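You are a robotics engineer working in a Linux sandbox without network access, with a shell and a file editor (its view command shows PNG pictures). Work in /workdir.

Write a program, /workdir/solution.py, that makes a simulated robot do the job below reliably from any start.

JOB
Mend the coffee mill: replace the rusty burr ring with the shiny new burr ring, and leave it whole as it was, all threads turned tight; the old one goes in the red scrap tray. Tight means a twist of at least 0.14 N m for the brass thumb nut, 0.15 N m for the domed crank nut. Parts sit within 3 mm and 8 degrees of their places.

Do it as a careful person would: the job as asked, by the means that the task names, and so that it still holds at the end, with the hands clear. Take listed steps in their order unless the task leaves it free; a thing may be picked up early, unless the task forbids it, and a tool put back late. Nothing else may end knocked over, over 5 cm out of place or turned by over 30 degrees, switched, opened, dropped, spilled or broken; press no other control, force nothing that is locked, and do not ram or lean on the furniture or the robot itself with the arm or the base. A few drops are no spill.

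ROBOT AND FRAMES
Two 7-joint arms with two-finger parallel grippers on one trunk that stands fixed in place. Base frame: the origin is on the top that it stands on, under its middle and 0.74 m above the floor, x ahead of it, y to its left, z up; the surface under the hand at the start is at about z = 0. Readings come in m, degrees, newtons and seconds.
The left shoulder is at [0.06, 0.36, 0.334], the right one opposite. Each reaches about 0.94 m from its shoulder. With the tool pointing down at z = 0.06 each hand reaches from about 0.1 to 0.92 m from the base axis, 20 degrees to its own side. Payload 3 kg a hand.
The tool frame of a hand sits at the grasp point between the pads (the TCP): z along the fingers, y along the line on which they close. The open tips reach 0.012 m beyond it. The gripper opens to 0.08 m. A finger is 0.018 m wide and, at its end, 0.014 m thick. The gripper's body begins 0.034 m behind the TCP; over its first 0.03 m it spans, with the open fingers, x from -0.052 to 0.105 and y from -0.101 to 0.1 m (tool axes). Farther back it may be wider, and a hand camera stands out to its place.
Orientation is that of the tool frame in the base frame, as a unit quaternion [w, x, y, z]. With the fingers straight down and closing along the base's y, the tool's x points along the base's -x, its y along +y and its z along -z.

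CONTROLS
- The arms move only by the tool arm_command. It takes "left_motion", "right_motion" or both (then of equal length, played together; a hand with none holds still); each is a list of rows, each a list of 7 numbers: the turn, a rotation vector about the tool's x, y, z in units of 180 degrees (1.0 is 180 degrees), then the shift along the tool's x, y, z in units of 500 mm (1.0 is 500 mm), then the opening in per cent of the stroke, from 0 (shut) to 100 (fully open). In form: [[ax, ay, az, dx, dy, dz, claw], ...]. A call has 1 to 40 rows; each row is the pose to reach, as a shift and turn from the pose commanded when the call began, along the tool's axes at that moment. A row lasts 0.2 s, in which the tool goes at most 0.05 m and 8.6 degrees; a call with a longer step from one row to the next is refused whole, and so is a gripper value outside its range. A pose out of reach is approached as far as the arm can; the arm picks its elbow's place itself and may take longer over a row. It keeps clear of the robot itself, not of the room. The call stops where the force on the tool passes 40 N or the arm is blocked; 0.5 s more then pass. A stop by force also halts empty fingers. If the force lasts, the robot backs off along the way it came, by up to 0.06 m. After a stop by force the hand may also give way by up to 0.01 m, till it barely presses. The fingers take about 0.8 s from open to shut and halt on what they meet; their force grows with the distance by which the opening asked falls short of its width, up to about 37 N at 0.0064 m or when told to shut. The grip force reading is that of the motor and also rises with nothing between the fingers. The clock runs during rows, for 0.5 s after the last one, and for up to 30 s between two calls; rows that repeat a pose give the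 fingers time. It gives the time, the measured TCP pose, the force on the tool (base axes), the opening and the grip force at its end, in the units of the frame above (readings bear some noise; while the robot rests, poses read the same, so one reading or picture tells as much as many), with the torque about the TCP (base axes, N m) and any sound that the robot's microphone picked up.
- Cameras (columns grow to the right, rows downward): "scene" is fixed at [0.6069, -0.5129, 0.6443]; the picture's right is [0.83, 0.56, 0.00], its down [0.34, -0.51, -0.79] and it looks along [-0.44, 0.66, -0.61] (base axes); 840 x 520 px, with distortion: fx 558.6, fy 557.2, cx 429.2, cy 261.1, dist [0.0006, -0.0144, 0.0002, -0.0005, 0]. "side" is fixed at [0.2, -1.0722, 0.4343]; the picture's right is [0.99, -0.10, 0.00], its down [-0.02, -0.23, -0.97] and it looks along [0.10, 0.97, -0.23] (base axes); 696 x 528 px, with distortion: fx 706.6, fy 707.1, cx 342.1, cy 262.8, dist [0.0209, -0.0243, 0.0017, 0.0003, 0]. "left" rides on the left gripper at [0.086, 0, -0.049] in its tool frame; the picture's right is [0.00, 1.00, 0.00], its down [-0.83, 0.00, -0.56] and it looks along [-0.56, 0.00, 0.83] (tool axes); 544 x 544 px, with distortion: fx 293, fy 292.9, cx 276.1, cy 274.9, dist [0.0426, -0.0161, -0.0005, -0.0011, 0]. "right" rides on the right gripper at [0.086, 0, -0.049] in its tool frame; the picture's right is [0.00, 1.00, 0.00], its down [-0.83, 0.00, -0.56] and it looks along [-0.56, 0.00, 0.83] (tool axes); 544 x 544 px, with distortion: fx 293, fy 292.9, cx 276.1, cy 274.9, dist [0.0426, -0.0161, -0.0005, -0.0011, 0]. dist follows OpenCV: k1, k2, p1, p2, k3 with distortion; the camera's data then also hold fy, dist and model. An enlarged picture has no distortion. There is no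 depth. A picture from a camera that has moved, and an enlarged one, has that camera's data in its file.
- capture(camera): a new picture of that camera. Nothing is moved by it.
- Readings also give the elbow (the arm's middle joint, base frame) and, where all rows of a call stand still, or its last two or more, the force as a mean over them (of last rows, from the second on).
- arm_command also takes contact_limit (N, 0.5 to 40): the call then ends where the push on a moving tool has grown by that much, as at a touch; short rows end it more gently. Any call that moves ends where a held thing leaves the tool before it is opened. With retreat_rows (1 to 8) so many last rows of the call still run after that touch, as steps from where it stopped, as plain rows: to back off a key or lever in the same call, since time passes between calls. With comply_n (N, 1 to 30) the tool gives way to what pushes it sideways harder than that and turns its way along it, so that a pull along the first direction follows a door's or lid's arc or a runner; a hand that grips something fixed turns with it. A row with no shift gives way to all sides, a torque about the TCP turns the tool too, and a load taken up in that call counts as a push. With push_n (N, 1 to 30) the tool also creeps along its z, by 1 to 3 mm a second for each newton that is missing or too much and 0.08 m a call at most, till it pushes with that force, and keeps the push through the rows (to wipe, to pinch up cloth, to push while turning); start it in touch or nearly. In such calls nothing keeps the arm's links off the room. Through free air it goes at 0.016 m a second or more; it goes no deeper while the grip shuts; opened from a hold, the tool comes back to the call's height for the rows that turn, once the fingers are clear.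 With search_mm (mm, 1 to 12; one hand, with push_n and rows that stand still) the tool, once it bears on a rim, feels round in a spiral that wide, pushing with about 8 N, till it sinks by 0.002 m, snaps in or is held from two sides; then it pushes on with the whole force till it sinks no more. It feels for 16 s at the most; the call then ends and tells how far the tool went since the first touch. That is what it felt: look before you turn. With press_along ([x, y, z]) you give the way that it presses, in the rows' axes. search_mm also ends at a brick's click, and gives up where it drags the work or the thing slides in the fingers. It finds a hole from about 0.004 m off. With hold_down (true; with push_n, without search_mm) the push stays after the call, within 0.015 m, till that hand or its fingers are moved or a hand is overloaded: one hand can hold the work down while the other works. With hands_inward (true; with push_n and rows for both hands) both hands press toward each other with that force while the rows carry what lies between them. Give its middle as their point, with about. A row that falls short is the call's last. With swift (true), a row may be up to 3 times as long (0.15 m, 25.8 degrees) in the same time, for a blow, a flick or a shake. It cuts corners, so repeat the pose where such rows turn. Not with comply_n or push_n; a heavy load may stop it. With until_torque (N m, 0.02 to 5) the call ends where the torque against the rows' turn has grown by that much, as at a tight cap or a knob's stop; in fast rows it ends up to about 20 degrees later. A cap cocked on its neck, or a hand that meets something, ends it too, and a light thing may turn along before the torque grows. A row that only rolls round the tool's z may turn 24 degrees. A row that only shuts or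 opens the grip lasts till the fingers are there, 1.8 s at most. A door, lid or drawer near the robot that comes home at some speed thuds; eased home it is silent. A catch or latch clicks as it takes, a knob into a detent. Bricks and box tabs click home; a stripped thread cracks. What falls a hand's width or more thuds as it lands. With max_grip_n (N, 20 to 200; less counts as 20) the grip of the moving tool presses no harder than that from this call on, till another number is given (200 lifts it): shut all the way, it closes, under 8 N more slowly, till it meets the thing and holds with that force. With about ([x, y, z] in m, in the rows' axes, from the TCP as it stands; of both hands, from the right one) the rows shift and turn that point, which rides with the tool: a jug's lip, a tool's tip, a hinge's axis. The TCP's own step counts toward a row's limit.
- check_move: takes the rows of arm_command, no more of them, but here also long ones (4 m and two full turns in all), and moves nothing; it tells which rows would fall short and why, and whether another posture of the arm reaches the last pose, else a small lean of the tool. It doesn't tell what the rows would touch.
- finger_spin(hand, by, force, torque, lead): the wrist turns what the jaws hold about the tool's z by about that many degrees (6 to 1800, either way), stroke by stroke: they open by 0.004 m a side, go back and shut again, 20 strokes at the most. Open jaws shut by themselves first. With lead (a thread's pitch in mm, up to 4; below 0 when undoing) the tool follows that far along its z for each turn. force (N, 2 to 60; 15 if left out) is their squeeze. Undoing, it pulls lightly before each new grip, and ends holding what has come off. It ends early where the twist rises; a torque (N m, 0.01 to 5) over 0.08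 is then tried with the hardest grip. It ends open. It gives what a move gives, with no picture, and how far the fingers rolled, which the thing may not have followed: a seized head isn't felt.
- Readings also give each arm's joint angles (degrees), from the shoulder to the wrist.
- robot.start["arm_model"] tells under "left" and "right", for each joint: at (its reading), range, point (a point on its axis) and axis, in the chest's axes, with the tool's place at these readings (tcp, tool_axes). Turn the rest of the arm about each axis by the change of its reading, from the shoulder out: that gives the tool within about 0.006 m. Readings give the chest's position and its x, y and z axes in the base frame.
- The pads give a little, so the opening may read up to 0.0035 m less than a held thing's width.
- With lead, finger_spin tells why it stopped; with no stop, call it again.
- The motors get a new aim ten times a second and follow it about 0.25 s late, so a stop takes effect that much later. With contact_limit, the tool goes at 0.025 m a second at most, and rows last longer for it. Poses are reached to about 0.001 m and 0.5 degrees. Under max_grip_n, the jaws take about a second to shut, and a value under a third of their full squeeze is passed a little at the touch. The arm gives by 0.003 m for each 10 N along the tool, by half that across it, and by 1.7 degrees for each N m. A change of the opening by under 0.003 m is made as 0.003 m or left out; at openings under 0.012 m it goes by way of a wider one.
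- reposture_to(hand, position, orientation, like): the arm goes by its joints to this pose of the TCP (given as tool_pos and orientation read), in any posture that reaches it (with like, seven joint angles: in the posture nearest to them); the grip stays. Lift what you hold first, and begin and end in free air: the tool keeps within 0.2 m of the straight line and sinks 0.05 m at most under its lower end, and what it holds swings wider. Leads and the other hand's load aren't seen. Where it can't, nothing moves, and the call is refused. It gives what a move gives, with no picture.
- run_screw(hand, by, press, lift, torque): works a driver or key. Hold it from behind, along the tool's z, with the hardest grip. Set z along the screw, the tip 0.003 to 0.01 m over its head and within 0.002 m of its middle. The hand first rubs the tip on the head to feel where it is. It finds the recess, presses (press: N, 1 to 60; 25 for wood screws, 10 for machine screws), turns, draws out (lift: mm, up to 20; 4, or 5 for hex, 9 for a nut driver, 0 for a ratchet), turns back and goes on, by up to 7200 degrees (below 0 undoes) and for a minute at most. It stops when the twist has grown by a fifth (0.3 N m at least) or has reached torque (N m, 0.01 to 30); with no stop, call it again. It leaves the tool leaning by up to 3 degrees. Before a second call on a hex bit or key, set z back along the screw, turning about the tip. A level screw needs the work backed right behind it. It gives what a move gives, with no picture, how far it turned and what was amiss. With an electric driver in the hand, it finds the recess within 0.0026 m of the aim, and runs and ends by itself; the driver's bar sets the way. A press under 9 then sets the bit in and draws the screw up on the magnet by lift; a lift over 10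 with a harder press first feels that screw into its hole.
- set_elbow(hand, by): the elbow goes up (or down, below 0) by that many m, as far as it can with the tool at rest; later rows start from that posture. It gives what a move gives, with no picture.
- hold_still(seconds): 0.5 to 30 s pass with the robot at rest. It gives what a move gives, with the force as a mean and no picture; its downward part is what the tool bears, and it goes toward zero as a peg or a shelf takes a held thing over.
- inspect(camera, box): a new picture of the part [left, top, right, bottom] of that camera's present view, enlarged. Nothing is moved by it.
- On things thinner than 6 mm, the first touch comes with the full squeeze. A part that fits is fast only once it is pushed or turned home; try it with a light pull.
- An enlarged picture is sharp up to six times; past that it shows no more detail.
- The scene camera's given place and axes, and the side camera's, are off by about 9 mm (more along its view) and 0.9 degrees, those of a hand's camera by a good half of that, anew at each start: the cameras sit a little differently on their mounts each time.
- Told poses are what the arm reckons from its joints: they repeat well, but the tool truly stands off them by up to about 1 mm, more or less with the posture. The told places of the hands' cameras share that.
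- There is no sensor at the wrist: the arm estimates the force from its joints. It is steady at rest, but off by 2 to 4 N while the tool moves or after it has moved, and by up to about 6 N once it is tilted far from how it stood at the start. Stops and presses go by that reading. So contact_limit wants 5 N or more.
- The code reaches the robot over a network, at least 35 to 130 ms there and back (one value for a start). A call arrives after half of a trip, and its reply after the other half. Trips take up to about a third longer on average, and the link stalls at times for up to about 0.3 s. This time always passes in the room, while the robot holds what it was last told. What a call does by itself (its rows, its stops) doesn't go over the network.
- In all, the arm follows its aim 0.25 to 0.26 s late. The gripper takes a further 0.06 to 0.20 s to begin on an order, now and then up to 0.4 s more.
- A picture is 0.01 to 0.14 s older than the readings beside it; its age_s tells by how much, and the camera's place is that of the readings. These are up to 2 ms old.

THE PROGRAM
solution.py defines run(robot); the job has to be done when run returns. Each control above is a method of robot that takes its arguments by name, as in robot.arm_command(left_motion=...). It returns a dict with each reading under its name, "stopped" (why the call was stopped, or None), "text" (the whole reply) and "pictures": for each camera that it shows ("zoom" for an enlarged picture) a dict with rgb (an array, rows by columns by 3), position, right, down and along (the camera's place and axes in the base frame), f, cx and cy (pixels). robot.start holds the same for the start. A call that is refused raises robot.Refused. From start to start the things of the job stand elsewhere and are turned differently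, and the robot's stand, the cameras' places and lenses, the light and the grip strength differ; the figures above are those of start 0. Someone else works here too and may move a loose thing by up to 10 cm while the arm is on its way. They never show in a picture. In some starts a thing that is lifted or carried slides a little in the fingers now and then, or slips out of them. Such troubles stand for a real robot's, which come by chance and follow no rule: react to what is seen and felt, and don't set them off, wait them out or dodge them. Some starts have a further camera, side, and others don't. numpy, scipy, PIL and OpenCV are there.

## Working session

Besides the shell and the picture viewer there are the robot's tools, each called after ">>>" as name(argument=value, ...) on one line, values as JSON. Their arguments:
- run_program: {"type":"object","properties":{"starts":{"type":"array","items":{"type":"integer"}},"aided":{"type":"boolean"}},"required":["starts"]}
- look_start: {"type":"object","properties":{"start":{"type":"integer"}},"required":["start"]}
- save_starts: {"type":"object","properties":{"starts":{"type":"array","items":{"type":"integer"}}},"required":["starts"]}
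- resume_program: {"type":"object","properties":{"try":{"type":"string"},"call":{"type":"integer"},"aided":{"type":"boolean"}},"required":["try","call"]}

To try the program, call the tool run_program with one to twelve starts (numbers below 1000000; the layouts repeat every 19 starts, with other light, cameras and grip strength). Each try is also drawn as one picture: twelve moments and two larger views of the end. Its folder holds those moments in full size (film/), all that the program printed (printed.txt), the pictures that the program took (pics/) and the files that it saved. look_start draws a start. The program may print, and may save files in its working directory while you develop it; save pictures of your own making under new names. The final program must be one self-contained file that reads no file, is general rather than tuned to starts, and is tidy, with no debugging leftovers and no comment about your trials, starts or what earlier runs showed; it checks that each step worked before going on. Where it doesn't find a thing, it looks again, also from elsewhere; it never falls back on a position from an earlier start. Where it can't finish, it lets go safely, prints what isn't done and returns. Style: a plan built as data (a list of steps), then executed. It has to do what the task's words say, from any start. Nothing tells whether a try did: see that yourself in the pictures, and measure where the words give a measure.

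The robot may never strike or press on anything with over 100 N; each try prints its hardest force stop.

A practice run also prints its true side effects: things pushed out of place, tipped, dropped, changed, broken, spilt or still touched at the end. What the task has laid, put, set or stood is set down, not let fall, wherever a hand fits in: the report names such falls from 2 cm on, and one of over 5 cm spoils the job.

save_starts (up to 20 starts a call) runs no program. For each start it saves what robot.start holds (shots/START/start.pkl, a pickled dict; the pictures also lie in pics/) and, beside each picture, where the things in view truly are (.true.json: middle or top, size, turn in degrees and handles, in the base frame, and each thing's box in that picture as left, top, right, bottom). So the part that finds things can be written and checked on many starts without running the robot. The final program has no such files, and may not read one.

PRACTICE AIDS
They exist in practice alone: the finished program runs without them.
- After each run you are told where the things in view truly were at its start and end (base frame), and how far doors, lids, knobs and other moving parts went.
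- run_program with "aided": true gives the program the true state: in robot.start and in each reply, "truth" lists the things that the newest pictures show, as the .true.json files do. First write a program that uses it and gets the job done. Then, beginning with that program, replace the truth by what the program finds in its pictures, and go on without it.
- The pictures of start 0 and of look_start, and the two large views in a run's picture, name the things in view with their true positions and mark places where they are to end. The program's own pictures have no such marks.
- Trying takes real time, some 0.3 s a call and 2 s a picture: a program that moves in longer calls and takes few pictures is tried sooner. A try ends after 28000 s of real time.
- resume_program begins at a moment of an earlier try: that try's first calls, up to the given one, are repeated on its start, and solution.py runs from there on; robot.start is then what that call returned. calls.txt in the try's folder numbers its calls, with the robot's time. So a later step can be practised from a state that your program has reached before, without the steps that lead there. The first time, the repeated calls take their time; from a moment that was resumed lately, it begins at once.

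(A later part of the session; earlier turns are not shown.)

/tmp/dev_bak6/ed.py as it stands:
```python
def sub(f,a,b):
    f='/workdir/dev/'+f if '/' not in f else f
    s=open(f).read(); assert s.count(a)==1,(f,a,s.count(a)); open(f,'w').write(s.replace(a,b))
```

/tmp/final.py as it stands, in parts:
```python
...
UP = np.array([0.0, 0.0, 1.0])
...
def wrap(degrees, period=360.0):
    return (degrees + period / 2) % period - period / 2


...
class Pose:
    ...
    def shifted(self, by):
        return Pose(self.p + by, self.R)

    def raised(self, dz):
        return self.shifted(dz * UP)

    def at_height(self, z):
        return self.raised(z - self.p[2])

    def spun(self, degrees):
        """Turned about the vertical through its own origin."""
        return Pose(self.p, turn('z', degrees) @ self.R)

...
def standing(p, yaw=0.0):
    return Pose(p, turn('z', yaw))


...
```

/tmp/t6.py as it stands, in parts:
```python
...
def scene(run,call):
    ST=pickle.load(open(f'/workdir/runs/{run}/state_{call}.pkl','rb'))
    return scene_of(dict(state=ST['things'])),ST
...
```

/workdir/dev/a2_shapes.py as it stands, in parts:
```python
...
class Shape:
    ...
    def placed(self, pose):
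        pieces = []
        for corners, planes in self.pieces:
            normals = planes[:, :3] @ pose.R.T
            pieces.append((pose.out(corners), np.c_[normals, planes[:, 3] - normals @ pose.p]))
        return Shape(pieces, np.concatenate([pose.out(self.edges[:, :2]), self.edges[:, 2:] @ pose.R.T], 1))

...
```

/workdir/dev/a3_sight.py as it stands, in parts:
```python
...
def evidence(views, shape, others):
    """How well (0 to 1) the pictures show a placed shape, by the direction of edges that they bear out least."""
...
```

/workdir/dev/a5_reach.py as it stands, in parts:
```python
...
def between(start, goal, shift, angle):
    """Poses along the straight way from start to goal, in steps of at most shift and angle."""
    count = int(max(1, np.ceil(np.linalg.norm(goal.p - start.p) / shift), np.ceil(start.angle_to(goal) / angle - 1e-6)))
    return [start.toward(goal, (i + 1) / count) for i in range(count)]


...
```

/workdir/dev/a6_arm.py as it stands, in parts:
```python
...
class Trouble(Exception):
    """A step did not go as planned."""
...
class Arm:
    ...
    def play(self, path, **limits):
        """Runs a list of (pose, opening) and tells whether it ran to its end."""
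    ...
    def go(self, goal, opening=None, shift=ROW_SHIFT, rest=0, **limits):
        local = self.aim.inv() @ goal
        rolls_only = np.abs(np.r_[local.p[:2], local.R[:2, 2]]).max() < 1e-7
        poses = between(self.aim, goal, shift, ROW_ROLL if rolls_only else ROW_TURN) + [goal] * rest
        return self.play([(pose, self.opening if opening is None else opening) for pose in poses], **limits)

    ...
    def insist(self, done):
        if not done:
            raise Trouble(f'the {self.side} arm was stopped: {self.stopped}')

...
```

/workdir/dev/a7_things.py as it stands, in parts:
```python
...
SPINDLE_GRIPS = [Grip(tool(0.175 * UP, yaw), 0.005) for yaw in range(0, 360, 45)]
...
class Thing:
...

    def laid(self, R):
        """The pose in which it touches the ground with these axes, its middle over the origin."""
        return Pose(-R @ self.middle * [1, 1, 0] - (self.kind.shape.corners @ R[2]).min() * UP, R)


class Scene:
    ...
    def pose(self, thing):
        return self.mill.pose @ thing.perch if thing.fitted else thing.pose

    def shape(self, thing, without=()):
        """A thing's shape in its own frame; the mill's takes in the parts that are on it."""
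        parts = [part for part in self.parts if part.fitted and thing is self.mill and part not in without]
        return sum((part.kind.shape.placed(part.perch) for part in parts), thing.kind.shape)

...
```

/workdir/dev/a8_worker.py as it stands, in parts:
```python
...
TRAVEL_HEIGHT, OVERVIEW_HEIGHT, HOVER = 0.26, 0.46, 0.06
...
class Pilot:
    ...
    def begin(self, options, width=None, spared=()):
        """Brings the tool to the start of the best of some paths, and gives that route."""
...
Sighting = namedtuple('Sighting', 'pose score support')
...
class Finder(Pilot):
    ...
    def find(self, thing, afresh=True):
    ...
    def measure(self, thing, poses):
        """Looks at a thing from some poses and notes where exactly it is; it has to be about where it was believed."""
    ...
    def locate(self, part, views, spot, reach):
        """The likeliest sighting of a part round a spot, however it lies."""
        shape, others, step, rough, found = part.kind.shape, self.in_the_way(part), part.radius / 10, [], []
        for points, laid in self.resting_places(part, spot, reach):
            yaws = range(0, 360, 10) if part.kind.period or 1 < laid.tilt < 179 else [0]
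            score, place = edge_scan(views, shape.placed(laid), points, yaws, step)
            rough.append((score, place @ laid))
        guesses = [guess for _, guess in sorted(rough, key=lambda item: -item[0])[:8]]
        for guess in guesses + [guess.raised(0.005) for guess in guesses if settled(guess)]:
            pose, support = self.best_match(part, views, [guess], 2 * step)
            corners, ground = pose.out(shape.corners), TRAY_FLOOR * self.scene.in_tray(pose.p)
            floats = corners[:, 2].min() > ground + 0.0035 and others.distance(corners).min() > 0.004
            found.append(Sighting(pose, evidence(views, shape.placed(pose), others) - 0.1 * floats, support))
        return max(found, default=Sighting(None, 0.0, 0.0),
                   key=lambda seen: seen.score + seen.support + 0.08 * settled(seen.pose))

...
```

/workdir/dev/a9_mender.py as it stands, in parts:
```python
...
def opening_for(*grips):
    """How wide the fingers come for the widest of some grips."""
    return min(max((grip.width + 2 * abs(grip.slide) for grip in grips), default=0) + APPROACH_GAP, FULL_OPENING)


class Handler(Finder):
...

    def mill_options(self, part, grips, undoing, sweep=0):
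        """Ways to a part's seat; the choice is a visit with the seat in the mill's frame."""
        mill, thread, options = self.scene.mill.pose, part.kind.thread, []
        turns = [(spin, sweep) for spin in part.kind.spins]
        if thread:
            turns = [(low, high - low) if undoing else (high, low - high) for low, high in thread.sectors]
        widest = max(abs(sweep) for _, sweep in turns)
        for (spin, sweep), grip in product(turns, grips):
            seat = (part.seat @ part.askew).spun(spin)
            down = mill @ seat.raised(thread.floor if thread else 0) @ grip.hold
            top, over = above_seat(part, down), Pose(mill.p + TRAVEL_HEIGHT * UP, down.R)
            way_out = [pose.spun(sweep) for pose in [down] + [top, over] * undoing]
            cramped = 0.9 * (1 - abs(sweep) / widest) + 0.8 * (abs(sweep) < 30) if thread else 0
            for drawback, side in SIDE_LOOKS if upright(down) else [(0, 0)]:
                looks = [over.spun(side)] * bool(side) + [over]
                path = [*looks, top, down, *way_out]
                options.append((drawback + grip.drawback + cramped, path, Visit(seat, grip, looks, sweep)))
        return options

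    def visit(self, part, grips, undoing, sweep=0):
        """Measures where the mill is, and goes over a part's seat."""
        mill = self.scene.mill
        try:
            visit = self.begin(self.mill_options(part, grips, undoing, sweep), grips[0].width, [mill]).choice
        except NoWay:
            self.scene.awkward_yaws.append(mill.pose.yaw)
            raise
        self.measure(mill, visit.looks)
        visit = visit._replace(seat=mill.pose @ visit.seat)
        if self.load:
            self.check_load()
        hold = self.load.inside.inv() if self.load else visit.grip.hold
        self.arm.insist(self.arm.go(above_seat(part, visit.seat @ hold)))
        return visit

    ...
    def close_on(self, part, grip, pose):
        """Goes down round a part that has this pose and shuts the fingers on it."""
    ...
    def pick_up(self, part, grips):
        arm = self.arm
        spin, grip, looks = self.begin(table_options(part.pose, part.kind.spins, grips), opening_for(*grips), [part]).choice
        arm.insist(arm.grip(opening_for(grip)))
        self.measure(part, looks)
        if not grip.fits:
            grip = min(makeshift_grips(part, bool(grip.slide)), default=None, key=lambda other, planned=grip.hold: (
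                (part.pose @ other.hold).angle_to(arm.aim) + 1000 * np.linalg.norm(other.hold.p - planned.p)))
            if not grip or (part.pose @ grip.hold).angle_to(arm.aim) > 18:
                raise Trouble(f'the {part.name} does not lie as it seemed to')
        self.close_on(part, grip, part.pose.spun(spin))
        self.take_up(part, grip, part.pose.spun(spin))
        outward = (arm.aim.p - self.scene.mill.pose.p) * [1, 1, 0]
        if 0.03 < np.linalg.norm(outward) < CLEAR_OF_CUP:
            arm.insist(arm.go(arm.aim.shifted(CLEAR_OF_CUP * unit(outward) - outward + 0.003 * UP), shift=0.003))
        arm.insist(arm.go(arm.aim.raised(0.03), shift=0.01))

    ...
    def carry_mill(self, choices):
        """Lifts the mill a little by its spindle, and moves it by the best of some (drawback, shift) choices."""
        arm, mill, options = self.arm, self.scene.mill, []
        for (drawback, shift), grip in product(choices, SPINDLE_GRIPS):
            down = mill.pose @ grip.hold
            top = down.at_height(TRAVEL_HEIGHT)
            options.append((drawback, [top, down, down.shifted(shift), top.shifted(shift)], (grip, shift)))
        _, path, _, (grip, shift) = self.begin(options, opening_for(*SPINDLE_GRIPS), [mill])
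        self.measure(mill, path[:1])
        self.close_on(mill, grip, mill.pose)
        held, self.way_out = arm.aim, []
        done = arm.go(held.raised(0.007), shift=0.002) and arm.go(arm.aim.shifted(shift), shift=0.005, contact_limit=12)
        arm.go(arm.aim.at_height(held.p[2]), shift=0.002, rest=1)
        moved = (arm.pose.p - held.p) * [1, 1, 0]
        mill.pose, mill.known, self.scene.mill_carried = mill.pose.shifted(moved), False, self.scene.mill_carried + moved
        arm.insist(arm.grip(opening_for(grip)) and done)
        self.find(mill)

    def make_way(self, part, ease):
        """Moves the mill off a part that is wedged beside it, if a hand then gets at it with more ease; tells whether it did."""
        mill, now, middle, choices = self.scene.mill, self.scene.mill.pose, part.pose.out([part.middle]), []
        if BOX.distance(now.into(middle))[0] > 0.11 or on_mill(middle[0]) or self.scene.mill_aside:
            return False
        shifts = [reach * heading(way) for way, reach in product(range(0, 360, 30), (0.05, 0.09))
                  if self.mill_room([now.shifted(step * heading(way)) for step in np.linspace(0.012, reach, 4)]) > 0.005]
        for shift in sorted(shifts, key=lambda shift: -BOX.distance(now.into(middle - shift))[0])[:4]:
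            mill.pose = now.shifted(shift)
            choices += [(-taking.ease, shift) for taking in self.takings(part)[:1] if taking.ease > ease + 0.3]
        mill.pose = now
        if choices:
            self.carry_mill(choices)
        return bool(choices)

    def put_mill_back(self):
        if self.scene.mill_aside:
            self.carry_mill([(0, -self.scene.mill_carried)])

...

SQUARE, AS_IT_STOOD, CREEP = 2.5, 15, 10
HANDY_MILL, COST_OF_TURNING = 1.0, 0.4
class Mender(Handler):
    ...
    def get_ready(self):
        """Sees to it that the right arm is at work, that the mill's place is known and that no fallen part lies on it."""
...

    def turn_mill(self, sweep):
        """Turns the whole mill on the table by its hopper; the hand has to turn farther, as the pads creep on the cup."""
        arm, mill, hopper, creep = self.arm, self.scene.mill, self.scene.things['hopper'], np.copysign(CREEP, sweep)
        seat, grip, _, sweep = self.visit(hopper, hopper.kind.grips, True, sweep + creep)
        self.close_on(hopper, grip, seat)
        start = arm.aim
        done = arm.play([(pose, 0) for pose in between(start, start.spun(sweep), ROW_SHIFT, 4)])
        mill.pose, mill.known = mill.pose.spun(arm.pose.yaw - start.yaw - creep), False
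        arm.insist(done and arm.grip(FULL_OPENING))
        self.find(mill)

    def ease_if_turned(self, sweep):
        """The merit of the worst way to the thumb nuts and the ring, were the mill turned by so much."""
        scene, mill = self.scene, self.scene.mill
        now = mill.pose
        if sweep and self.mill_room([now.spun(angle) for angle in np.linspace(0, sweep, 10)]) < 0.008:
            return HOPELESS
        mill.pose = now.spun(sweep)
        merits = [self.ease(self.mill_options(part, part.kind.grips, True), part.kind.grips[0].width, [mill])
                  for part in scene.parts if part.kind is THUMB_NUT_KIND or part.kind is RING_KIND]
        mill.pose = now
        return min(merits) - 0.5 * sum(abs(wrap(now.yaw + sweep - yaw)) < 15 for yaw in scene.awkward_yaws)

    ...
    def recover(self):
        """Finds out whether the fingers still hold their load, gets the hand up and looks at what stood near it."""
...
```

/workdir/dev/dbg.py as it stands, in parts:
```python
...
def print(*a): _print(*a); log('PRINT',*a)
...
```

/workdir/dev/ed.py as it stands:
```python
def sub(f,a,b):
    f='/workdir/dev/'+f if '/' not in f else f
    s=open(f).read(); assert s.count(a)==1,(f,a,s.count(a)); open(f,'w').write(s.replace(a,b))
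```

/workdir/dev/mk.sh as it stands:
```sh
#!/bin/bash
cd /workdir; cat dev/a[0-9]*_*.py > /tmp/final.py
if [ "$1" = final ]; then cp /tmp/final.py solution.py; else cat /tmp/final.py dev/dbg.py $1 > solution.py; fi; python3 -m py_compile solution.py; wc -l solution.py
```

```bash
cd /workdir; python3 - <<'E'
exec(open('/workdir/dev/ed.py').read())
f='a9_mender.py'
sub(f,"""    def mill_options(self, part, grips, undoing, sweep=0):""","""    def mill_options(self, part, grips, undoing):""")
sub(f,"""        turns = [(spin, sweep) for spin in part.kind.spins]""","""        turns = [(spin, 0) for spin in part.kind.spins]""")
sub(f,"""    def visit(self, part, grips, undoing, sweep=0):""","""    def visit(self, part, grips, undoing):""")
sub(f,"""self.mill_options(part, grips, undoing, sweep), grips""","""self.mill_options(part, grips, undoing), grips""")
sub(f,'''        """Lifts the mill a little by its spindle, and moves it by the best of some (drawback, shift) choices."""
        arm, mill, options = self.arm, self.scene.mill, []
        for (drawback, shift), grip in product(choices, SPINDLE_GRIPS):
            down = mill.pose @ grip.hold
            top = down.at_height(TRAVEL_HEIGHT)
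            options.append((drawback, [top, down, down.shifted(shift), top.shifted(shift)], (grip, shift)))
        _, path, _, (grip, shift) = self.begin(options, opening_for(*SPINDLE_GRIPS), [mill])
        self.measure(mill, path[:1])
        self.close_on(mill, grip, mill.pose)
        held, self.way_out = arm.aim, []
        done = arm.go(held.raised(0.007), shift=0.002) and arm.go(arm.aim.shifted(shift), shift=0.005, contact_limit=12)
        arm.go(arm.aim.at_height(held.p[2]), shift=0.002, rest=1)
        moved = (arm.pose.p - held.p) * [1, 1, 0]
        mill.pose, mill.known, self.scene.mill_carried = mill.pose.shifted(moved), False, self.scene.mill_carried + moved
''','''        """Lifts the mill a little by its spindle, and moves it by the best of some (drawback, shift, sweep) choices."""
        arm, mill, options = self.arm, self.scene.mill, []
        for (drawback, shift, sweep), grip in product(choices, SPINDLE_GRIPS):
            down = mill.pose @ grip.hold
            there = down.shifted(shift).spun(sweep)
            path = [down.at_height(TRAVEL_HEIGHT), down, there, there.at_height(TRAVEL_HEIGHT)]
            options.append((drawback, path, (grip, shift, sweep)))
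        _, path, _, (grip, shift, sweep) = self.begin(options, opening_for(*SPINDLE_GRIPS), [mill])
        self.measure(mill, path[:1])
        self.close_on(mill, grip, mill.pose)
        held, lifted, self.way_out = arm.aim, arm.aim.raised(0.007), []
        way = between(lifted, lifted.shifted(shift).spun(sweep), 0.005, 3)
        done = arm.go(lifted, shift=0.002, rest=1) and arm.play([(pose, 0) for pose in way], contact_limit=12)
        arm.go(arm.aim.at_height(held.p[2]), shift=0.002, rest=1)
        moved = (arm.pose.p - held.p) * [1, 1, 0]
        mill.pose, mill.known = mill.pose.shifted(moved).spun(arm.pose.yaw - held.yaw), False
        self.scene.mill_carried += moved
''')
sub(f,"choices += [(-taking.ease, shift) for","choices += [(-taking.ease, shift, 0) for")
sub(f,"self.carry_mill([(0, -self.scene.mill_carried)])","self.carry_mill([(0, -self.scene.mill_carried, 0)])")
s=open('dev/'+f).read()
i=s.index("    def turn_mill(self, sweep):"); j=s.index("    def ease_if_turned")
s=s[:i]+'''    def turn_mill(self, sweep):
        """Turns the whole mill by so much, or by a part of it if the wrist lacks the range."""
        self.carry_mill([(2 * (1 - share), 0 * UP, share * sweep) for share in (1, 0.5)])

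'''+s[j:]
s=s.replace("SQUARE, AS_IT_STOOD, CREEP = 2.5, 15, 10","SQUARE, AS_IT_STOOD = 2.5, 15")
open('dev/'+f,'w').write(s)
sub('a7_things.py','''    def laid(self, R):''','''    def least_turned(self, pose):
        """Of the poses that look like this one, the one that is turned least from where it was."""
        return min((pose @ standing(0 * UP, spin) for spin in range(0, 360, self.kind.period or 360)), key=self.pose.angle_to)

    def laid(self, R):''')
sub('a8_worker.py',"found.append(Sighting(pose, evidence(views, shape.placed(pose), others) - 0.1 * floats, support))",
"""score = evidence(views, shape.placed(pose), others) - 0.1 * floats
            found.append(Sighting(part.least_turned(pose), score, support))""")
E
grep -n "CREEP" dev/a*.py; cat > /tmp/x.py <<'E'
def main(m,R):
    for sweep in (60,-60,90,-90,45,-75,75,-45,30,30,-60,60):
        before=m.scene.mill.pose
        try: m.turn_mill(sweep)
        except Trouble as t: print('TROUBLE',t); m.recover(); m.get_ready()
        now=m.scene.mill.pose
        print(sweep,round(wrap(now.yaw-before.yaw),1),(1000*(now.p-before.p)).round(1),(1000*m.scene.mill_carried).round(1))
E
python3 dev/res.py 060_start81 476 /tmp/x.py
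```

```text
2161 solution.py
```

>>> resume_program(try="060_start81", call=476, aided=true)

```text
start 81: the program ran to its end; ended at 1313 s after 234 calls; force stops 0; side effects: none; picture: runs/067_start81/film.png
truly, at the start (base frame, m): coffee mill box middle [0.13, 0.101, 0.087], turned -24.0 degrees; grounds drawer middle [0.122, 0.081, 0.031], turned -23.0 degrees; shiny new burr ring middle [0.306, 0.22, 0.011], turned -110.0 degrees; copper hopper middle [0.129, 0.102, 0.118], turned 21.0 degrees; mill crank middle [0.167, 0.087, 0.166], turned -21.0 degrees; brass thumb nut middle [0.193, 0.126, 0.103], turned -23.0 degrees; brass thumb nut middle [0.066, 0.076, 0.103], turned -23.0 degrees; domed crank nut middle [0.13, 0.101, 0.171], turned -23.0 degrees; rusty burr ring middle [0.129, 0.101, 0.093], turned -23.0 degrees; scrap top [0.32, 0.031, 0.004], turned -3.0 degrees; leaflet middle [0.6, 0.319, 0.133], turned -102.0 degrees; red scrap tray middle [0.32, 0.031, 0.011], turned -3.0 degrees
truly, at the end (base frame, m): coffee mill box middle [0.118, 0.096, 0.087], turned 22.0 degrees; grounds drawer middle [0.126, 0.074, 0.031], turned 22.0 degrees; shiny new burr ring middle [0.117, 0.096, 0.093], turned 22.0 degrees; copper hopper middle [0.117, 0.096, 0.118], turned 66.0 degrees; mill crank middle [0.472, -0.32, 0.019], turned 59.0 degrees; brass thumb nut middle [0.145, 0.159, 0.103], turned -129.0 degrees; brass thumb nut middle [0.09, 0.034, 0.103], turned -91.0 degrees; domed crank nut middle [0.449, 0.004, 0.01], turned -116.0 degrees; rusty burr ring middle [0.319, 0.031, 0.015], turned -30.0 degrees; scrap top [0.32, 0.031, 0.004], turned -3.0 degrees
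60 59.7 [-1.2 -1.6  0. ] [-0.1 -0.1  0. ]
-60 -58.4 [-1.8 -1.   0. ] [-0.5 -0.4  0. ]
90 87.3 [ 0.3 -1.4  0. ] [-0.2 -0.5  0. ]
-90 -88.8 [-2.6 -0.3  0. ] [-1.3 -0.5  0. ]
45 43.9 [-0.1  0.3  0. ] [-1.4 -0.9  0. ]
-75 -73.9 [-1.8  1.   0. ] [-2.8 -0.6  0. ]
75 74.0 [-0.7 -0.5  0. ] [-2.7 -0.4  0. ]
-45 -44.7 [-1.8  0.1  0. ] [-3.6 -0.5  0. ]
30 29.6 [-0.7 -0.7  0. ] [-3.6 -0.9  0. ]
30 29.7 [-0.4  0.1  0. ] [-3.8 -1.   0. ]
TROUBLE the right arm was stopped: None
-60 -21.4 [-0.4  0.6  0. ] [-3.9 -0.1  0. ]
60 59.5 [-0.3 -0.8  0. ] [-4.1 -0.8  0. ]
```

```bash
cd /workdir; n=$(grep -n "TROUBLE" runs/067_start81/log.txt | cut -d: -f1); sed -n "$((n-14)),$((n+3))p" runs/067_start81/log.txt | cut -c1-230; sed -n 1,26p runs/067_start81/log.txt | cut -c1-200
```

```text
    #192 t1266.1 Rrep0 p[0.117, 0.0964, 0.2602] F[-1.4, -1.8, 1.3] Tz-0.12 w0.08 g0.2 J[82, -10, 1, 141, 0, 48, 9]  
    #193 t1266.8 Rarm1 p[0.1172, 0.0963, 0.2602] F[-1.3, -1.9, 1.5] Tz-0.11 w0.08 g0.0 J[82, -10, 1, 141, 0, 48, 9]  
    #195 t1267.8 Rarm2 p[0.1172, 0.0963, 0.2601] F[-1.3, -1.8, 1.6] Tz-0.13 w0.08 g0.1 J[82, -10, 1, 141, 0, 48, 9]  
  =best_match coffee mill (0.1180,0.0963,0.0000|-16.5,0.0) ([196], 0.73) was (0.1176,0.0964,0.0000|-16.6,0.0)
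    #197 t1269.6 Rarm1 p[0.1178, 0.0956, 0.2604] F[-0.6, -0.7, 0.4] Tz-0.12 w0.0232 g0.0 J[81, -10, 1, 141, 0, 48, 9]  
    #198 t1270.3 Rarm1 p[0.118, 0.0957, 0.2355] F[-1.2, 1.1, 0.4] Tz-0.07 w0.0232 g0.1 J[81, -7, 2, 142, 0, 44, 9]  
    #199 t1273.5 Rarm13 p[0.1178, 0.0957, 0.1751] F[-2.2, 0.4, -1.7] Tz0.03 w0.0232 g0.2 J[80, 0, 2, 145, 0, 35, 10]  
    #200 t1274.6 Rarm1 p[0.1184, 0.0966, 0.1751] F[-2.1, -0.4, -0.9] Tz-0.03 w0.0052 g45.0 J[80, 0, 2, 145, 0, 35, 10]  
    #201 t1276.2 Rarm5 p[0.118, 0.0954, 0.1758] F[-3.0, 4.2, -12.6] Tz-0.05 w0.0052 g45.3 J[80, 0, 2, 145, 0, 35, 10]  
        T new[([0.117, 0.096, 0.093], -16.0, 0)] hopper[([0.118, 0.096, 0.118], 28.0, 0)] thumb[([0.178, 0.128, 0.104], -167.0, 0), ([0.058, 0.063, 0.103], -129.0, 0)]
    #202 t1278.6 Rarm20 p[0.1178, 0.0972, 0.1755] F[-1.5, 4.0, -6.5] Tz-0.1 w0.0052 g45.1 J[79, 0, 3, 144, 0, 35, 32] stopped in row 9 (right hand): the force on the tool changed by as much as was asked; the commanded pose now lie
        T box[([0.118, 0.097, 0.087], -38.0, 0)] new[([0.117, 0.097, 0.093], -38.0, 0)] hopper[([0.117, 0.098, 0.118], 7.0, 0)] thumb[([0.185, 0.105, 0.103], 172.0, 0), ([0.05, 0.089, 0.103], -150.0, 0)]
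    #203 t1279.5 Rarm2 p[0.1178, 0.0972, 0.1755] F[-1.2, 4.5, -0.3] Tz-0.1 w0.0052 g45.0 J[79, 0, 3, 144, 0, 35, 32]  
    #204 t1280.5 Rarm1 p[0.118, 0.0963, 0.1762] F[-1.8, -0.2, -1.3] Tz-0.1 w0.0232 g0.0 J[79, 0, 3, 145, 0, 35, 32]  
PRINT TROUBLE the right arm was stopped: None
  recover  
    #205 t1281.4 Rarm1 p[0.118, 0.0963, 0.1761] F[-1.9, 0.1, -1.3] Tz-0.09 w0.0324 g0.0 J[79, 0, 3, 145, 0, 35, 32]  
    #206 t1283.0 Rarm5 p[0.1178, 0.0962, 0.1956] F[-4.6, -0.1, -0.9] Tz-0.09 w0.0324 g0.0 J[79, -2, 4, 144, 0, 38, 32]  
  turn_mill  
  carry_mill  
  travel  merit 1.99 to (0.1284,0.1004,0.2600|-165.1,180.0) end (0.1284,0.1004,0.2600|-105.1,180.0) q[ 82.  -9.  -1. 140.  -0.  49.  67.]
    #1 t1007.1 Rarm5 p[0.1286, 0.1006, 0.4404] F[-3.3, -2.5, -2.1] Tz-0.04 w0.0296 g0.1 J[-2, 66, 122, 116, -54, 105, -131]  
        T box[([0.128, 0.1, 0.087], -75.0, 0)] new[([0.128, 0.1, 0.093], -75.0, 0)] hopper[([0.129, 0.101, 0.118], -30.0, 0)] crank[([0.472, -0.32, 0.019], 59.0, 0)] thumb[([0.187, 0.066, 0.103], 135.
    #2 t1012.8 Rrep0 p[0.1802, 0.0391, 0.4403] F[-3.4, -1.9, 1.1] Tz-0.04 w0.0296 g0.1 J[79, -26, -5, 129, -2, 77, 60]  
    #3 t1014.3 Rarm5 p[0.1286, 0.1004, 0.2603] F[-2.7, -1.2, 1.2] Tz0.02 w0.0296 g0.1 J[80, -8, 2, 140, 0, 49, 66]  
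        T tray[([0.32, 0.031, 0.011], -3.0, 0)]
    #5 t1015.3 Rarm2 p[0.1285, 0.1003, 0.2602] F[-2.6, -1.3, 1.3] Tz0.03 w0.0296 g0.0 J[80, -9, 2, 140, 0, 49, 66]  
  =best_match coffee mill (0.1281,0.1002,0.0000|-75.1,0.0) ([6], 0.73) was (0.1284,0.1004,0.0000|-75.1,0.0)
    #7 t1016.9 Rarm1 p[0.1285, 0.1003, 0.2602] F[-2.6, -1.3, 0.8] Tz-0.01 w0.0228 g0.0 J[80, -9, 2, 140, 0, 49, 66]  
    #8 t1017.7 Rarm1 p[0.128, 0.1003, 0.2352] F[-2.0, -1.3, 2.1] Tz-0.02 w0.0228 g0.0 J[80, -6, 2, 141, 0, 45, 66]  
    #9 t1020.9 Rarm13 p[0.1281, 0.1004, 0.1751] F[-3.2, -0.5, 0.5] Tz0.13 w0.0228 g0.0 J[79, 1, 3, 144, 0, 35, 67]  
    #10 t1022.0 Rarm1 p[0.1283, 0.0999, 0.175] F[-1.6, -2.1, 0.3] Tz0.11 w0.0052 g45.3 J[79, 1, 3, 144, 0, 35, 67]  
        T new[([0.128, 0.101, 0.093], -75.0, 0)] thumb[([0.187, 0.066, 0.103], 135.0, 0), ([0.069, 0.134, 0.103], 172.0, 0)]
    #11 t1023.5 Rarm5 p[0.1277, 0.0995, 0.1762] F[-1.7, -1.2, -16.1] Tz0.0 w0.0052 g45.1 J[79, 1, 3, 144, 0, 36, 67]  
        T box[([0.128, 0.099, 0.088], -75.0, 0)] new[([0.127, 0.1, 0.094], -75.0, 0)] hopper[([0.128, 0.1, 0.119], -30.0, 0)] thumb[([0.187, 0.066, 0.104], 135.0, 0), ([0.069, 0.133, 0.104], 173.0, 0)
    #12 t1028.1 Rarm20 p[0.1281, 0.0994, 0.1767] F[-1.3, -1.1, -17.4] Tz-0.12 w0.0052 g44.9 J[77, 1, 5, 144, 0, 36, 7]  
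        T box[([0.128, 0.099, 0.088], -15.0, 1)] new[([0.127, 0.099, 0.095], -15.0, 1)] hopper[([0.128, 0.1, 0.119], 29.0, 1)] thumb[([0.187, 0.133, 0.104], -166.0, 1), ([0.069, 0.066, 0.105], -128.0,
    #13 t1029.6 Rarm5 p[0.128, 0.1001, 0.176] F[-3.0, -5.8, -0.5] Tz-0.14 w0.0052 g45.2 J[77, 1, 5, 144, 0, 35, 7]  
        T box[([0.128, 0.1, 0.088], -15.0, 1)] new[([0.127, 0.099, 0.094], -15.0, 1)] thumb[([0.187, 0.133, 0.103], -166.0, 1), ([0.069, 0.066, 0.104], -128.0, 1)]
    #14 t1031.0 Rarm1 p[0.1281, 0.1004, 0.1764] F[-2.5, -1.3, -1.2] Tz-0.19 w0.0232 g0.0 J[77, 1, 5, 144, 0, 35, 7]  
        T box[([0.128, 0.099, 0.087], -15.0, 0)] new[([0.127, 0.099, 0.093], -15.0, 0)] hopper[([0.127, 0.099, 0.118], 29.0, 0)] thumb[([0.187, 0.132, 0.103], -166.0, 0), ([0.068, 0.065, 0.103], -128.
  find coffee mill 
  travel  merit 1.96 to (0.1871,0.1105,0.4600|-170.0,158.0) end (0.1871,0.1105,0.4600|-170.0,158.0) q[ 65.  -6.   2. 107.  18.  92.  56.]
    #15 t1032.2 Rarm3 p[0.1279, 0.0998, 0.2599] F[-4.0, -2.1, 0.3] Tz0.0 w0.0232 g0.1 J[76, -9, 6, 140, 1, 49, 6]  
```

```bash
cd /workdir; python3 - <<'E'
exec(open('/workdir/dev/ed.py').read())
f='a9_mender.py'
sub(f,"arm.aim, arm.aim.raised(0.007), []","arm.aim, arm.aim.raised(0.01), []")
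sub(f,"""        arm.insist(arm.grip(opening_for(grip)) and done)
        self.find(mill)
""","""        arm.insist(arm.grip(opening_for(grip)))
        if not done:
            raise Trouble('the mill did not go all the way')
        self.find(mill)
""")
E
cat dev/mockall.sh; bash dev/mk.sh final; timeout 570 bash dev/mockall.sh 2>&1 | grep -v "HIGH\|PARK" | cut -c1-330
```

```text
cd /workdir; (python3 dev/mock.py 0,1,2,3,4,5,6,7,8,9 > /tmp/m1.txt 2>&1 &  python3 dev/mock.py 10,11,12,13,14,15,16,17,18 > /tmp/m2.txt 2>&1; wait); cat /tmp/m1.txt /tmp/m2.txt | cut -c1-330
2030 solution.py
0 sim 971s cpu 33s pics 115 swings 39 left 0 [(1.11, 'r fit new burr ring'), (1.13, 'r put rusty burr ring'), (1.72, 'r fit new burr ring')] (0.032, 0.046, 'take hopper') [(0, 1.96), (0, 1.96), (0, 1.96), (0, 1.96)] 
1 sim 970s cpu 44s pics 115 swings 39 left 0 [(1.13, 'r fit new burr ring'), (1.31, 'r put rusty burr ring'), (1.48, 'r fit new burr ring')] (0.032, 0.076, 'take hopper') [(0, 1.98), (0, 1.98), (0, 1.98), (0, 1.98)] 
2 sim 930s cpu 17s pics 109 swings 36 left 0 [(1.09, 'r fit new burr ring'), (1.14, 'r put rusty burr ring'), (1.8, 'r fit crank')] (0.034, 0.132, 'take hopper') [(0, 1.96), (0, 1.96), (0, 1.96), (0, 1.96)] 
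3 sim 934s cpu 22s pics 108 swings 36 left 0 [(0.97, 'r fit new burr ring'), (1.02, 'r put rusty burr ring'), (1.5, 'r fit crank')] (0.024, 0.024, 'find None') [(0, 1.85), (0, 1.85), (0, 1.85), (0, 1.85)] 
4 sim 1006s cpu 55s pics 118 swings 40 left 4 [(1.4, 'r put rusty burr ring'), (1.46, 'r fit crank'), (1.51, 'r fit new burr ring')] (0.033, 0.103, 'fit hopper') [(0, 1.96), (0, 1.96), (0, 1.96), (0, 1.96)] 
5 sim 982s cpu 33s pics 113 swings 40 left 0 [(1.3, 'r fit new burr ring'), (1.3, 'r screw second thumb nut'), (1.43, 'r fit new burr ring')] (0.035, 0.067, 'fit hopper') [(0, 0.82), (-90, -9.0), (-75, -9.0), (-60, -9.0), (-45, 1.49), (-30, 1.17), (-15, 0.78), (15, 1.33), (30, -9.0), (45, -9.0), (60, -9.0), (75, -9.0), (90, -9.0
6 sim 971s cpu 64s pics 114 swings 39 left 0 [(-1.22, 'r fit new burr ring'), (0.97, 'r fit new burr ring'), (1.2, 'r put rusty burr ring')] (0.025, 0.08, 'take hopper') [(0, 1.97), (0, 1.97), (0, 1.97), (0, 1.97)] 
7 sim 928s cpu 17s pics 109 swings 36 left 0 [(0.86, 'r fit new burr ring'), (1.21, 'r put rusty burr ring'), (1.28, 'r fit new burr ring')] (0.025, 0.076, 'take crank') [(0, 1.95), (0, 1.95), (0, 1.95), (0, 1.95)] 
8 sim 970s cpu 33s pics 114 swings 39 left 0 [(1.06, 'r fit new burr ring'), (1.21, 'r put rusty burr ring'), (1.79, 'r fit new burr ring')] (0.017, 0.017, 'fit new burr ring') [(0, 1.98), (0, 1.98), (0, 1.98), (0, 1.98)] 
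9 sim 929s cpu 16s pics 109 swings 36 left 0 [(0.92, 'r fit new burr ring'), (1.23, 'r put rusty burr ring'), (1.49, 'r fit new burr ring')] (0.032, 0.032, 'fit new burr ring') [(0, 1.86), (0, 1.86), (0, 1.86), (0, 1.86)] 
10 sim 983s cpu 41s pics 113 swings 40 left 0 [(1.11, 'r put rusty burr ring'), (1.37, 'r screw second thumb nut'), (1.56, 'r screw second thumb nut')] (0.03, 0.03, 'fit crank') [(0, 0.18), (-90, 1.69), (-75, 1.35), (-60, 0.51), (-45, 0.52), (-30, 0.72), (-15, -0.46), (15, 1.45), (30, 0.51), (45, 0.49), (60, 1.82), (75, 1.8), (9
11 sim 937s cpu 25s pics 109 swings 36 left 0 [(0.55, 'r screw second thumb nut'), (0.82, 'r fit new burr ring'), (0.99, 'r put rusty burr ring')] (-0.001, -0.001, 'find None') [(0, 1.27), (0, 1.27), (0, 1.27), (0, 1.27)] 
12 sim 989s cpu 31s pics 113 swings 40 left 0 [(0.74, 'r put rusty burr ring'), (1.29, 'r fit new burr ring'), (1.75, 'r fit crank')] (0.026, 0.026, 'take crank') [(0, -0.63), (-90, 1.87), (-75, 1.89), (-60, 0.52), (-45, 0.52), (-30, 0.51), (-15, -0.41), (15, -9.0), (30, -0.46), (45, 0.51), (60, 0.52), (75, 0.51), (90, 1.87), (0
13 sim 969s cpu 39s pics 114 swings 39 left 0 [(0.88, 'r fit new burr ring'), (1.27, 'r fit new burr ring'), (1.55, 'r put rusty burr ring')] (0.031, 0.061, 'take hopper') [(0, 1.86), (0, 1.86), (0, 1.86), (0, 1.86)] 
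14 sim 1022s cpu 47s pics 116 swings 39 left 3 [(0.65, 'r screw second thumb nut'), (1.07, 'l fit new burr ring'), (1.17, 'r fit new burr ring')] (0.016, 0.016, 'fit new burr ring') [(0, 1.34), (0, 1.34), (0, 1.34), (0, 1.34)] 
15 sim 993s cpu 49s pics 113 swings 40 left 0 [(1.23, 'r put rusty burr ring'), (1.42, 'r fit new burr ring'), (1.43, 'r screw domed nut')] (0.02, 0.02, 'find None') [(0, -0.69), (-90, -1.5), (-75, -0.01), (-60, 1.88), (-45, -0.06), (-30, -1.44), (-15, 0.27), (15, -9.0), (30, -9.0), (45, -9.0), (60, -1.61), (75, -0.73), (90, -1.
16 sim 930s cpu 22s pics 109 swings 36 left 0 [(1.16, 'r put rusty burr ring'), (1.3, 'r fit new burr ring'), (1.47, 'r fit new burr ring')] (0.03, 0.071, 'take hopper') [(0, 1.55), (0, 1.55), (0, 1.55), (0, 1.55)] 
17 sim 972s cpu 40s pics 115 swings 39 left 0 [(1.04, 'r fit new burr ring'), (1.11, 'r put rusty burr ring'), (1.56, 'r take second thumb nut')] (0.018, 0.018, 'find None') [(0, 1.94), (0, 1.94), (0, 1.94), (0, 1.94)] 
18 sim 970s cpu 26s pics 115 swings 39 left 0 [(1.13, 'r put rusty burr ring'), (1.22, 'r fit new burr ring'), (1.63, 'r fit new burr ring')] (0.026, 0.026, 'fit new burr ring') [(0, 1.97), (0, 1.97), (0, 1.97), (0, 1.97)] 
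```

>>> run_program(starts=[214,219,221,224,213,215], aided=false)

```text
start 214: the program ran to its end; ended at 1352 s after 645 calls; force stops 0; side effects: none; picture: runs/068_start214/film.png
truly, at the start (base frame, m): coffee mill box middle [0.13, 0.101, 0.087], turned -24.0 degrees; grounds drawer middle [0.122, 0.081, 0.031], turned -23.0 degrees; shiny new burr ring middle [0.306, 0.22, 0.011], turned -110.0 degrees; copper hopper middle [0.129, 0.102, 0.118], turned 21.0 degrees; mill crank middle [0.167, 0.087, 0.166], turned -21.0 degrees; brass thumb nut middle [0.193, 0.126, 0.103], turned -23.0 degrees; brass thumb nut middle [0.066, 0.076, 0.103], turned -23.0 degrees; domed crank nut middle [0.13, 0.101, 0.171], turned -23.0 degrees; rusty burr ring middle [0.129, 0.101, 0.093], turned -23.0 degrees; scrap top [0.32, 0.031, 0.004], turned -3.0 degrees; leaflet middle [0.6, 0.319, 0.133], turned -102.0 degrees; red scrap tray middle [0.32, 0.031, 0.011], turned -3.0 degrees
truly, at the end (base frame, m): coffee mill box middle [0.127, 0.099, 0.087], turned -24.0 degrees; grounds drawer middle [0.119, 0.081, 0.031], turned -24.0 degrees; shiny new burr ring middle [0.127, 0.1, 0.093], turned -24.0 degrees; copper hopper middle [0.128, 0.1, 0.118], turned 21.0 degrees; mill crank middle [0.164, 0.082, 0.165], turned -25.0 degrees; brass thumb nut middle [0.191, 0.123, 0.103], turned -164.0 degrees; brass thumb nut middle [0.064, 0.075, 0.103], turned -67.0 degrees; domed crank nut middle [0.127, 0.099, 0.17], turned -161.0 degrees; rusty burr ring middle [0.319, 0.03, 0.015], turned -30.0 degrees; scrap top [0.32, 0.031, 0.004], turned -3.0 degrees
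The mill is mended.

start 219: the program ran to its end; ended at 1342 s after 644 calls; force stops 0; side effects: none; picture: runs/068_start219/film.png
truly, at the start (base frame, m): coffee mill box middle [0.136, 0.149, 0.087], turned -107.0 degrees; grounds drawer middle [0.121, 0.154, 0.031], turned -107.0 degrees; shiny new burr ring middle [0.194, -0.026, 0.011], turned 159.0 degrees; copper hopper middle [0.136, 0.149, 0.118], turned -62.0 degrees; mill crank middle [0.125, 0.11, 0.166], turned -107.0 degrees; brass thumb nut middle [0.169, 0.09, 0.103], turned -107.0 degrees; brass thumb nut middle [0.104, 0.209, 0.103], turned -107.0 degrees; domed crank nut middle [0.136, 0.149, 0.171], turned -107.0 degrees; scrap top [0.382, 0.053, 0.004], turned -77.0 degrees; leaflet middle [0.598, 0.022, 0.133], turned -83.0 degrees; red scrap tray middle [0.382, 0.053, 0.011], turned -77.0 degrees
truly, at the end (base frame, m): coffee mill box middle [0.131, 0.148, 0.087], turned -107.0 degrees; shiny new burr ring middle [0.131, 0.147, 0.093], turned 73.0 degrees; copper hopper middle [0.131, 0.148, 0.118], turned -62.0 degrees; mill crank middle [0.119, 0.109, 0.165], turned -107.0 degrees; brass thumb nut middle [0.163, 0.088, 0.103], turned 5.0 degrees; brass thumb nut middle [0.099, 0.208, 0.103], turned -164.0 degrees; domed crank nut middle [0.131, 0.148, 0.17], turned 167.0 degrees; rusty burr ring middle [0.381, 0.054, 0.015], turned 60.0 degrees; scrap top [0.382, 0.053, 0.004], turned -77.0 degrees; leaflet middle [0.598, 0.022, 0.133], turned -83.0 degrees
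The mill is mended.

start 221: the program ran to its end; ended at 1339 s after 632 calls; force stops 0; side effects: none; picture: runs/068_start221/film.png
truly, at the start (base frame, m): coffee mill box middle [0.178, 0.181, 0.087], turned -112.0 degrees; grounds drawer middle [0.163, 0.187, 0.031], turned -112.0 degrees; shiny new burr ring middle [0.316, -0.047, 0.011], turned -126.0 degrees; copper hopper middle [0.178, 0.181, 0.118], turned -67.0 degrees; mill crank middle [0.162, 0.143, 0.166], turned -112.0 degrees; brass thumb nut middle [0.204, 0.118, 0.103], turned -112.0 degrees; brass thumb nut middle [0.151, 0.243, 0.103], turned -112.0 degrees; domed crank nut middle [0.178, 0.181, 0.171], turned -112.0 degrees; rusty burr ring middle [0.178, 0.181, 0.093], turned -112.0 degrees; scrap top [0.062, -0.169, 0.004], turned 40.0 degrees; leaflet middle [0.517, -0.033, 0.133], turned -79.0 degrees
truly, at the end (base frame, m): coffee mill box middle [0.177, 0.178, 0.087], turned -115.0 degrees; grounds drawer middle [0.162, 0.186, 0.031], turned -115.0 degrees; shiny new burr ring middle [0.177, 0.178, 0.093], turned -115.0 degrees; copper hopper middle [0.178, 0.178, 0.118], turned -70.0 degrees; mill crank middle [0.16, 0.141, 0.165], turned -115.0 degrees; brass thumb nut middle [0.2, 0.114, 0.103], turned 8.0 degrees; brass thumb nut middle [0.154, 0.242, 0.103], turned -2.0 degrees; domed crank nut middle [0.177, 0.178, 0.17], turned 134.0 degrees; rusty burr ring middle [0.076, -0.156, 0.015], turned -150.0 degrees; scrap top [0.062, -0.169, 0.004], turned 40.0 degrees
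The mill is mended.

start 224: the program ran to its end; ended at 1422 s after 670 calls; force stops 0; side effects: none; picture: runs/068_start224/film.png
truly, at the start (base frame, m): coffee mill box middle [0.164, 0.184, 0.087], turned -132.0 degrees; shiny new burr ring middle [0.434, 0.063, 0.011], turned 36.0 degrees; copper hopper middle [0.164, 0.184, 0.118], turned -87.0 degrees; mill crank middle [0.137, 0.154, 0.166], turned -132.0 degrees; brass thumb nut middle [0.168, 0.116, 0.103], turned -132.0 degrees; brass thumb nut middle [0.16, 0.252, 0.103], turned -132.0 degrees; domed crank nut middle [0.164, 0.184, 0.171], turned -132.0 degrees; scrap top [0.208, -0.179, 0.004], turned 84.0 degrees; leaflet middle [0.601, -0.009, 0.133], turned -86.0 degrees
truly, at the end (base frame, m): coffee mill box middle [0.163, 0.186, 0.087], turned -134.0 degrees; shiny new burr ring middle [0.163, 0.186, 0.093], turned -134.0 degrees; copper hopper middle [0.163, 0.186, 0.118], turned -89.0 degrees; mill crank middle [0.135, 0.157, 0.165], turned -133.0 degrees; brass thumb nut middle [0.164, 0.118, 0.103], turned -5.0 degrees; brass thumb nut middle [0.161, 0.254, 0.103], turned -26.0 degrees; domed crank nut middle [0.163, 0.186, 0.17], turned 35.0 degrees; rusty burr ring middle [0.207, -0.178, 0.015], turned 180.0 degrees; scrap top [0.208, -0.179, 0.004], turned 84.0 degrees
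To fit the new burr ring: the new burr ring is not where it was
The mill is mended.

start 213: the program ran to its end; ended at 1488 s after 669 calls; force stops 0; side effects: none; picture: runs/068_start213/film.png
truly, at the start (base frame, m): coffee mill box middle [0.206, 0.02, 0.087], turned -76.0 degrees; grounds drawer middle [0.19, 0.016, 0.031], turned -76.0 degrees; shiny new burr ring middle [0.089, -0.128, 0.011], turned -68.0 degrees; copper hopper middle [0.206, 0.02, 0.118], turned -31.0 degrees; mill crank middle [0.216, -0.019, 0.166], turned -76.0 degrees; brass thumb nut middle [0.264, -0.015, 0.103], turned -76.0 degrees; brass thumb nut middle [0.148, 0.055, 0.103], turned -76.0 degrees; domed crank nut middle [0.206, 0.02, 0.171], turned -76.0 degrees; rusty burr ring middle [0.206, 0.02, 0.093], turned -76.0 degrees; scrap top [0.331, -0.286, 0.004], turned -84.0 degrees; leaflet middle [0.554, 0.088, 0.133], turned -98.0 degrees
truly, at the end (base frame, m): coffee mill box middle [0.206, 0.024, 0.087], turned -77.0 degrees; grounds drawer middle [0.192, 0.021, 0.031], turned -77.0 degrees; shiny new burr ring middle [0.206, 0.024, 0.093], turned -76.0 degrees; copper hopper middle [0.206, 0.024, 0.118], turned -32.0 degrees; mill crank middle [0.217, -0.015, 0.165], turned -75.0 degrees; brass thumb nut middle [0.264, -0.012, 0.103], turned -155.0 degrees; brass thumb nut middle [0.148, 0.06, 0.103], turned -120.0 degrees; domed crank nut middle [0.206, 0.024, 0.17], turned 54.0 degrees; rusty burr ring middle [0.33, -0.286, 0.015], turned -179.0 degrees; scrap top [0.331, -0.286, 0.004], turned -84.0 degrees
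The mill is mended.

start 215: the program ran to its end; ended at 1382 s after 629 calls; force stops 0; side effects: none; picture: runs/068_start215/film.png
truly, at the start (base frame, m): coffee mill box middle [0.272, 0.172, 0.087], turned -85.0 degrees; grounds drawer middle [0.256, 0.17, 0.031], turned -85.0 degrees; shiny new burr ring middle [0.055, 0.222, 0.011], turned -87.0 degrees; copper hopper middle [0.272, 0.172, 0.118], turned -40.0 degrees; mill crank middle [0.276, 0.131, 0.166], turned -85.0 degrees; brass thumb nut middle [0.324, 0.128, 0.103], turned -85.0 degrees; brass thumb nut middle [0.22, 0.215, 0.103], turned -85.0 degrees; domed crank nut middle [0.272, 0.172, 0.171], turned -85.0 degrees; scrap top [0.276, -0.087, 0.004], turned -102.0 degrees; leaflet middle [0.596, 0.171, 0.133], turned -93.0 degrees
truly, at the end (base frame, m): coffee mill box middle [0.269, 0.174, 0.087], turned -84.0 degrees; grounds drawer middle [0.255, 0.172, 0.031], turned -85.0 degrees; shiny new burr ring middle [0.269, 0.174, 0.093], turned -84.0 degrees; copper hopper middle [0.27, 0.173, 0.118], turned -39.0 degrees; mill crank middle [0.273, 0.133, 0.166], turned -84.0 degrees; brass thumb nut middle [0.322, 0.131, 0.103], turned -148.0 degrees; brass thumb nut middle [0.217, 0.216, 0.103], turned 173.0 degrees; domed crank nut middle [0.269, 0.174, 0.17], turned -178.0 degrees; rusty burr ring middle [0.275, -0.089, 0.015], turned 0.0 degrees; scrap top [0.276, -0.087, 0.004], turned -102.0 degrees
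To take off the second thumb nut: the right arm was stopped: stopped (right hand): the held thing left the tool; the commanded pose is now the measured one
To fit the new burr ring: the right arm was stopped: stopped in row 3 (right hand): the held thing left the tool; the commanded pose is now the measured one
The mill is mended.
```

```bash
cd /workdir; cmp solution.py runs/068_start215/solution.py && echo same-as-run-068; cat dev/a[0-9]*_*.py | cmp - solution.py && echo same-as-dev; cp solution.py /tmp/solution_v068.py; rm -rf /tmp/dev_bak7; cp -r dev /tmp/dev_bak7; ls runs | tail -7
```

```text
same-as-run-068
same-as-dev
067_start81
068_start213
068_start214
068_start215
068_start219
068_start221
068_start224
```

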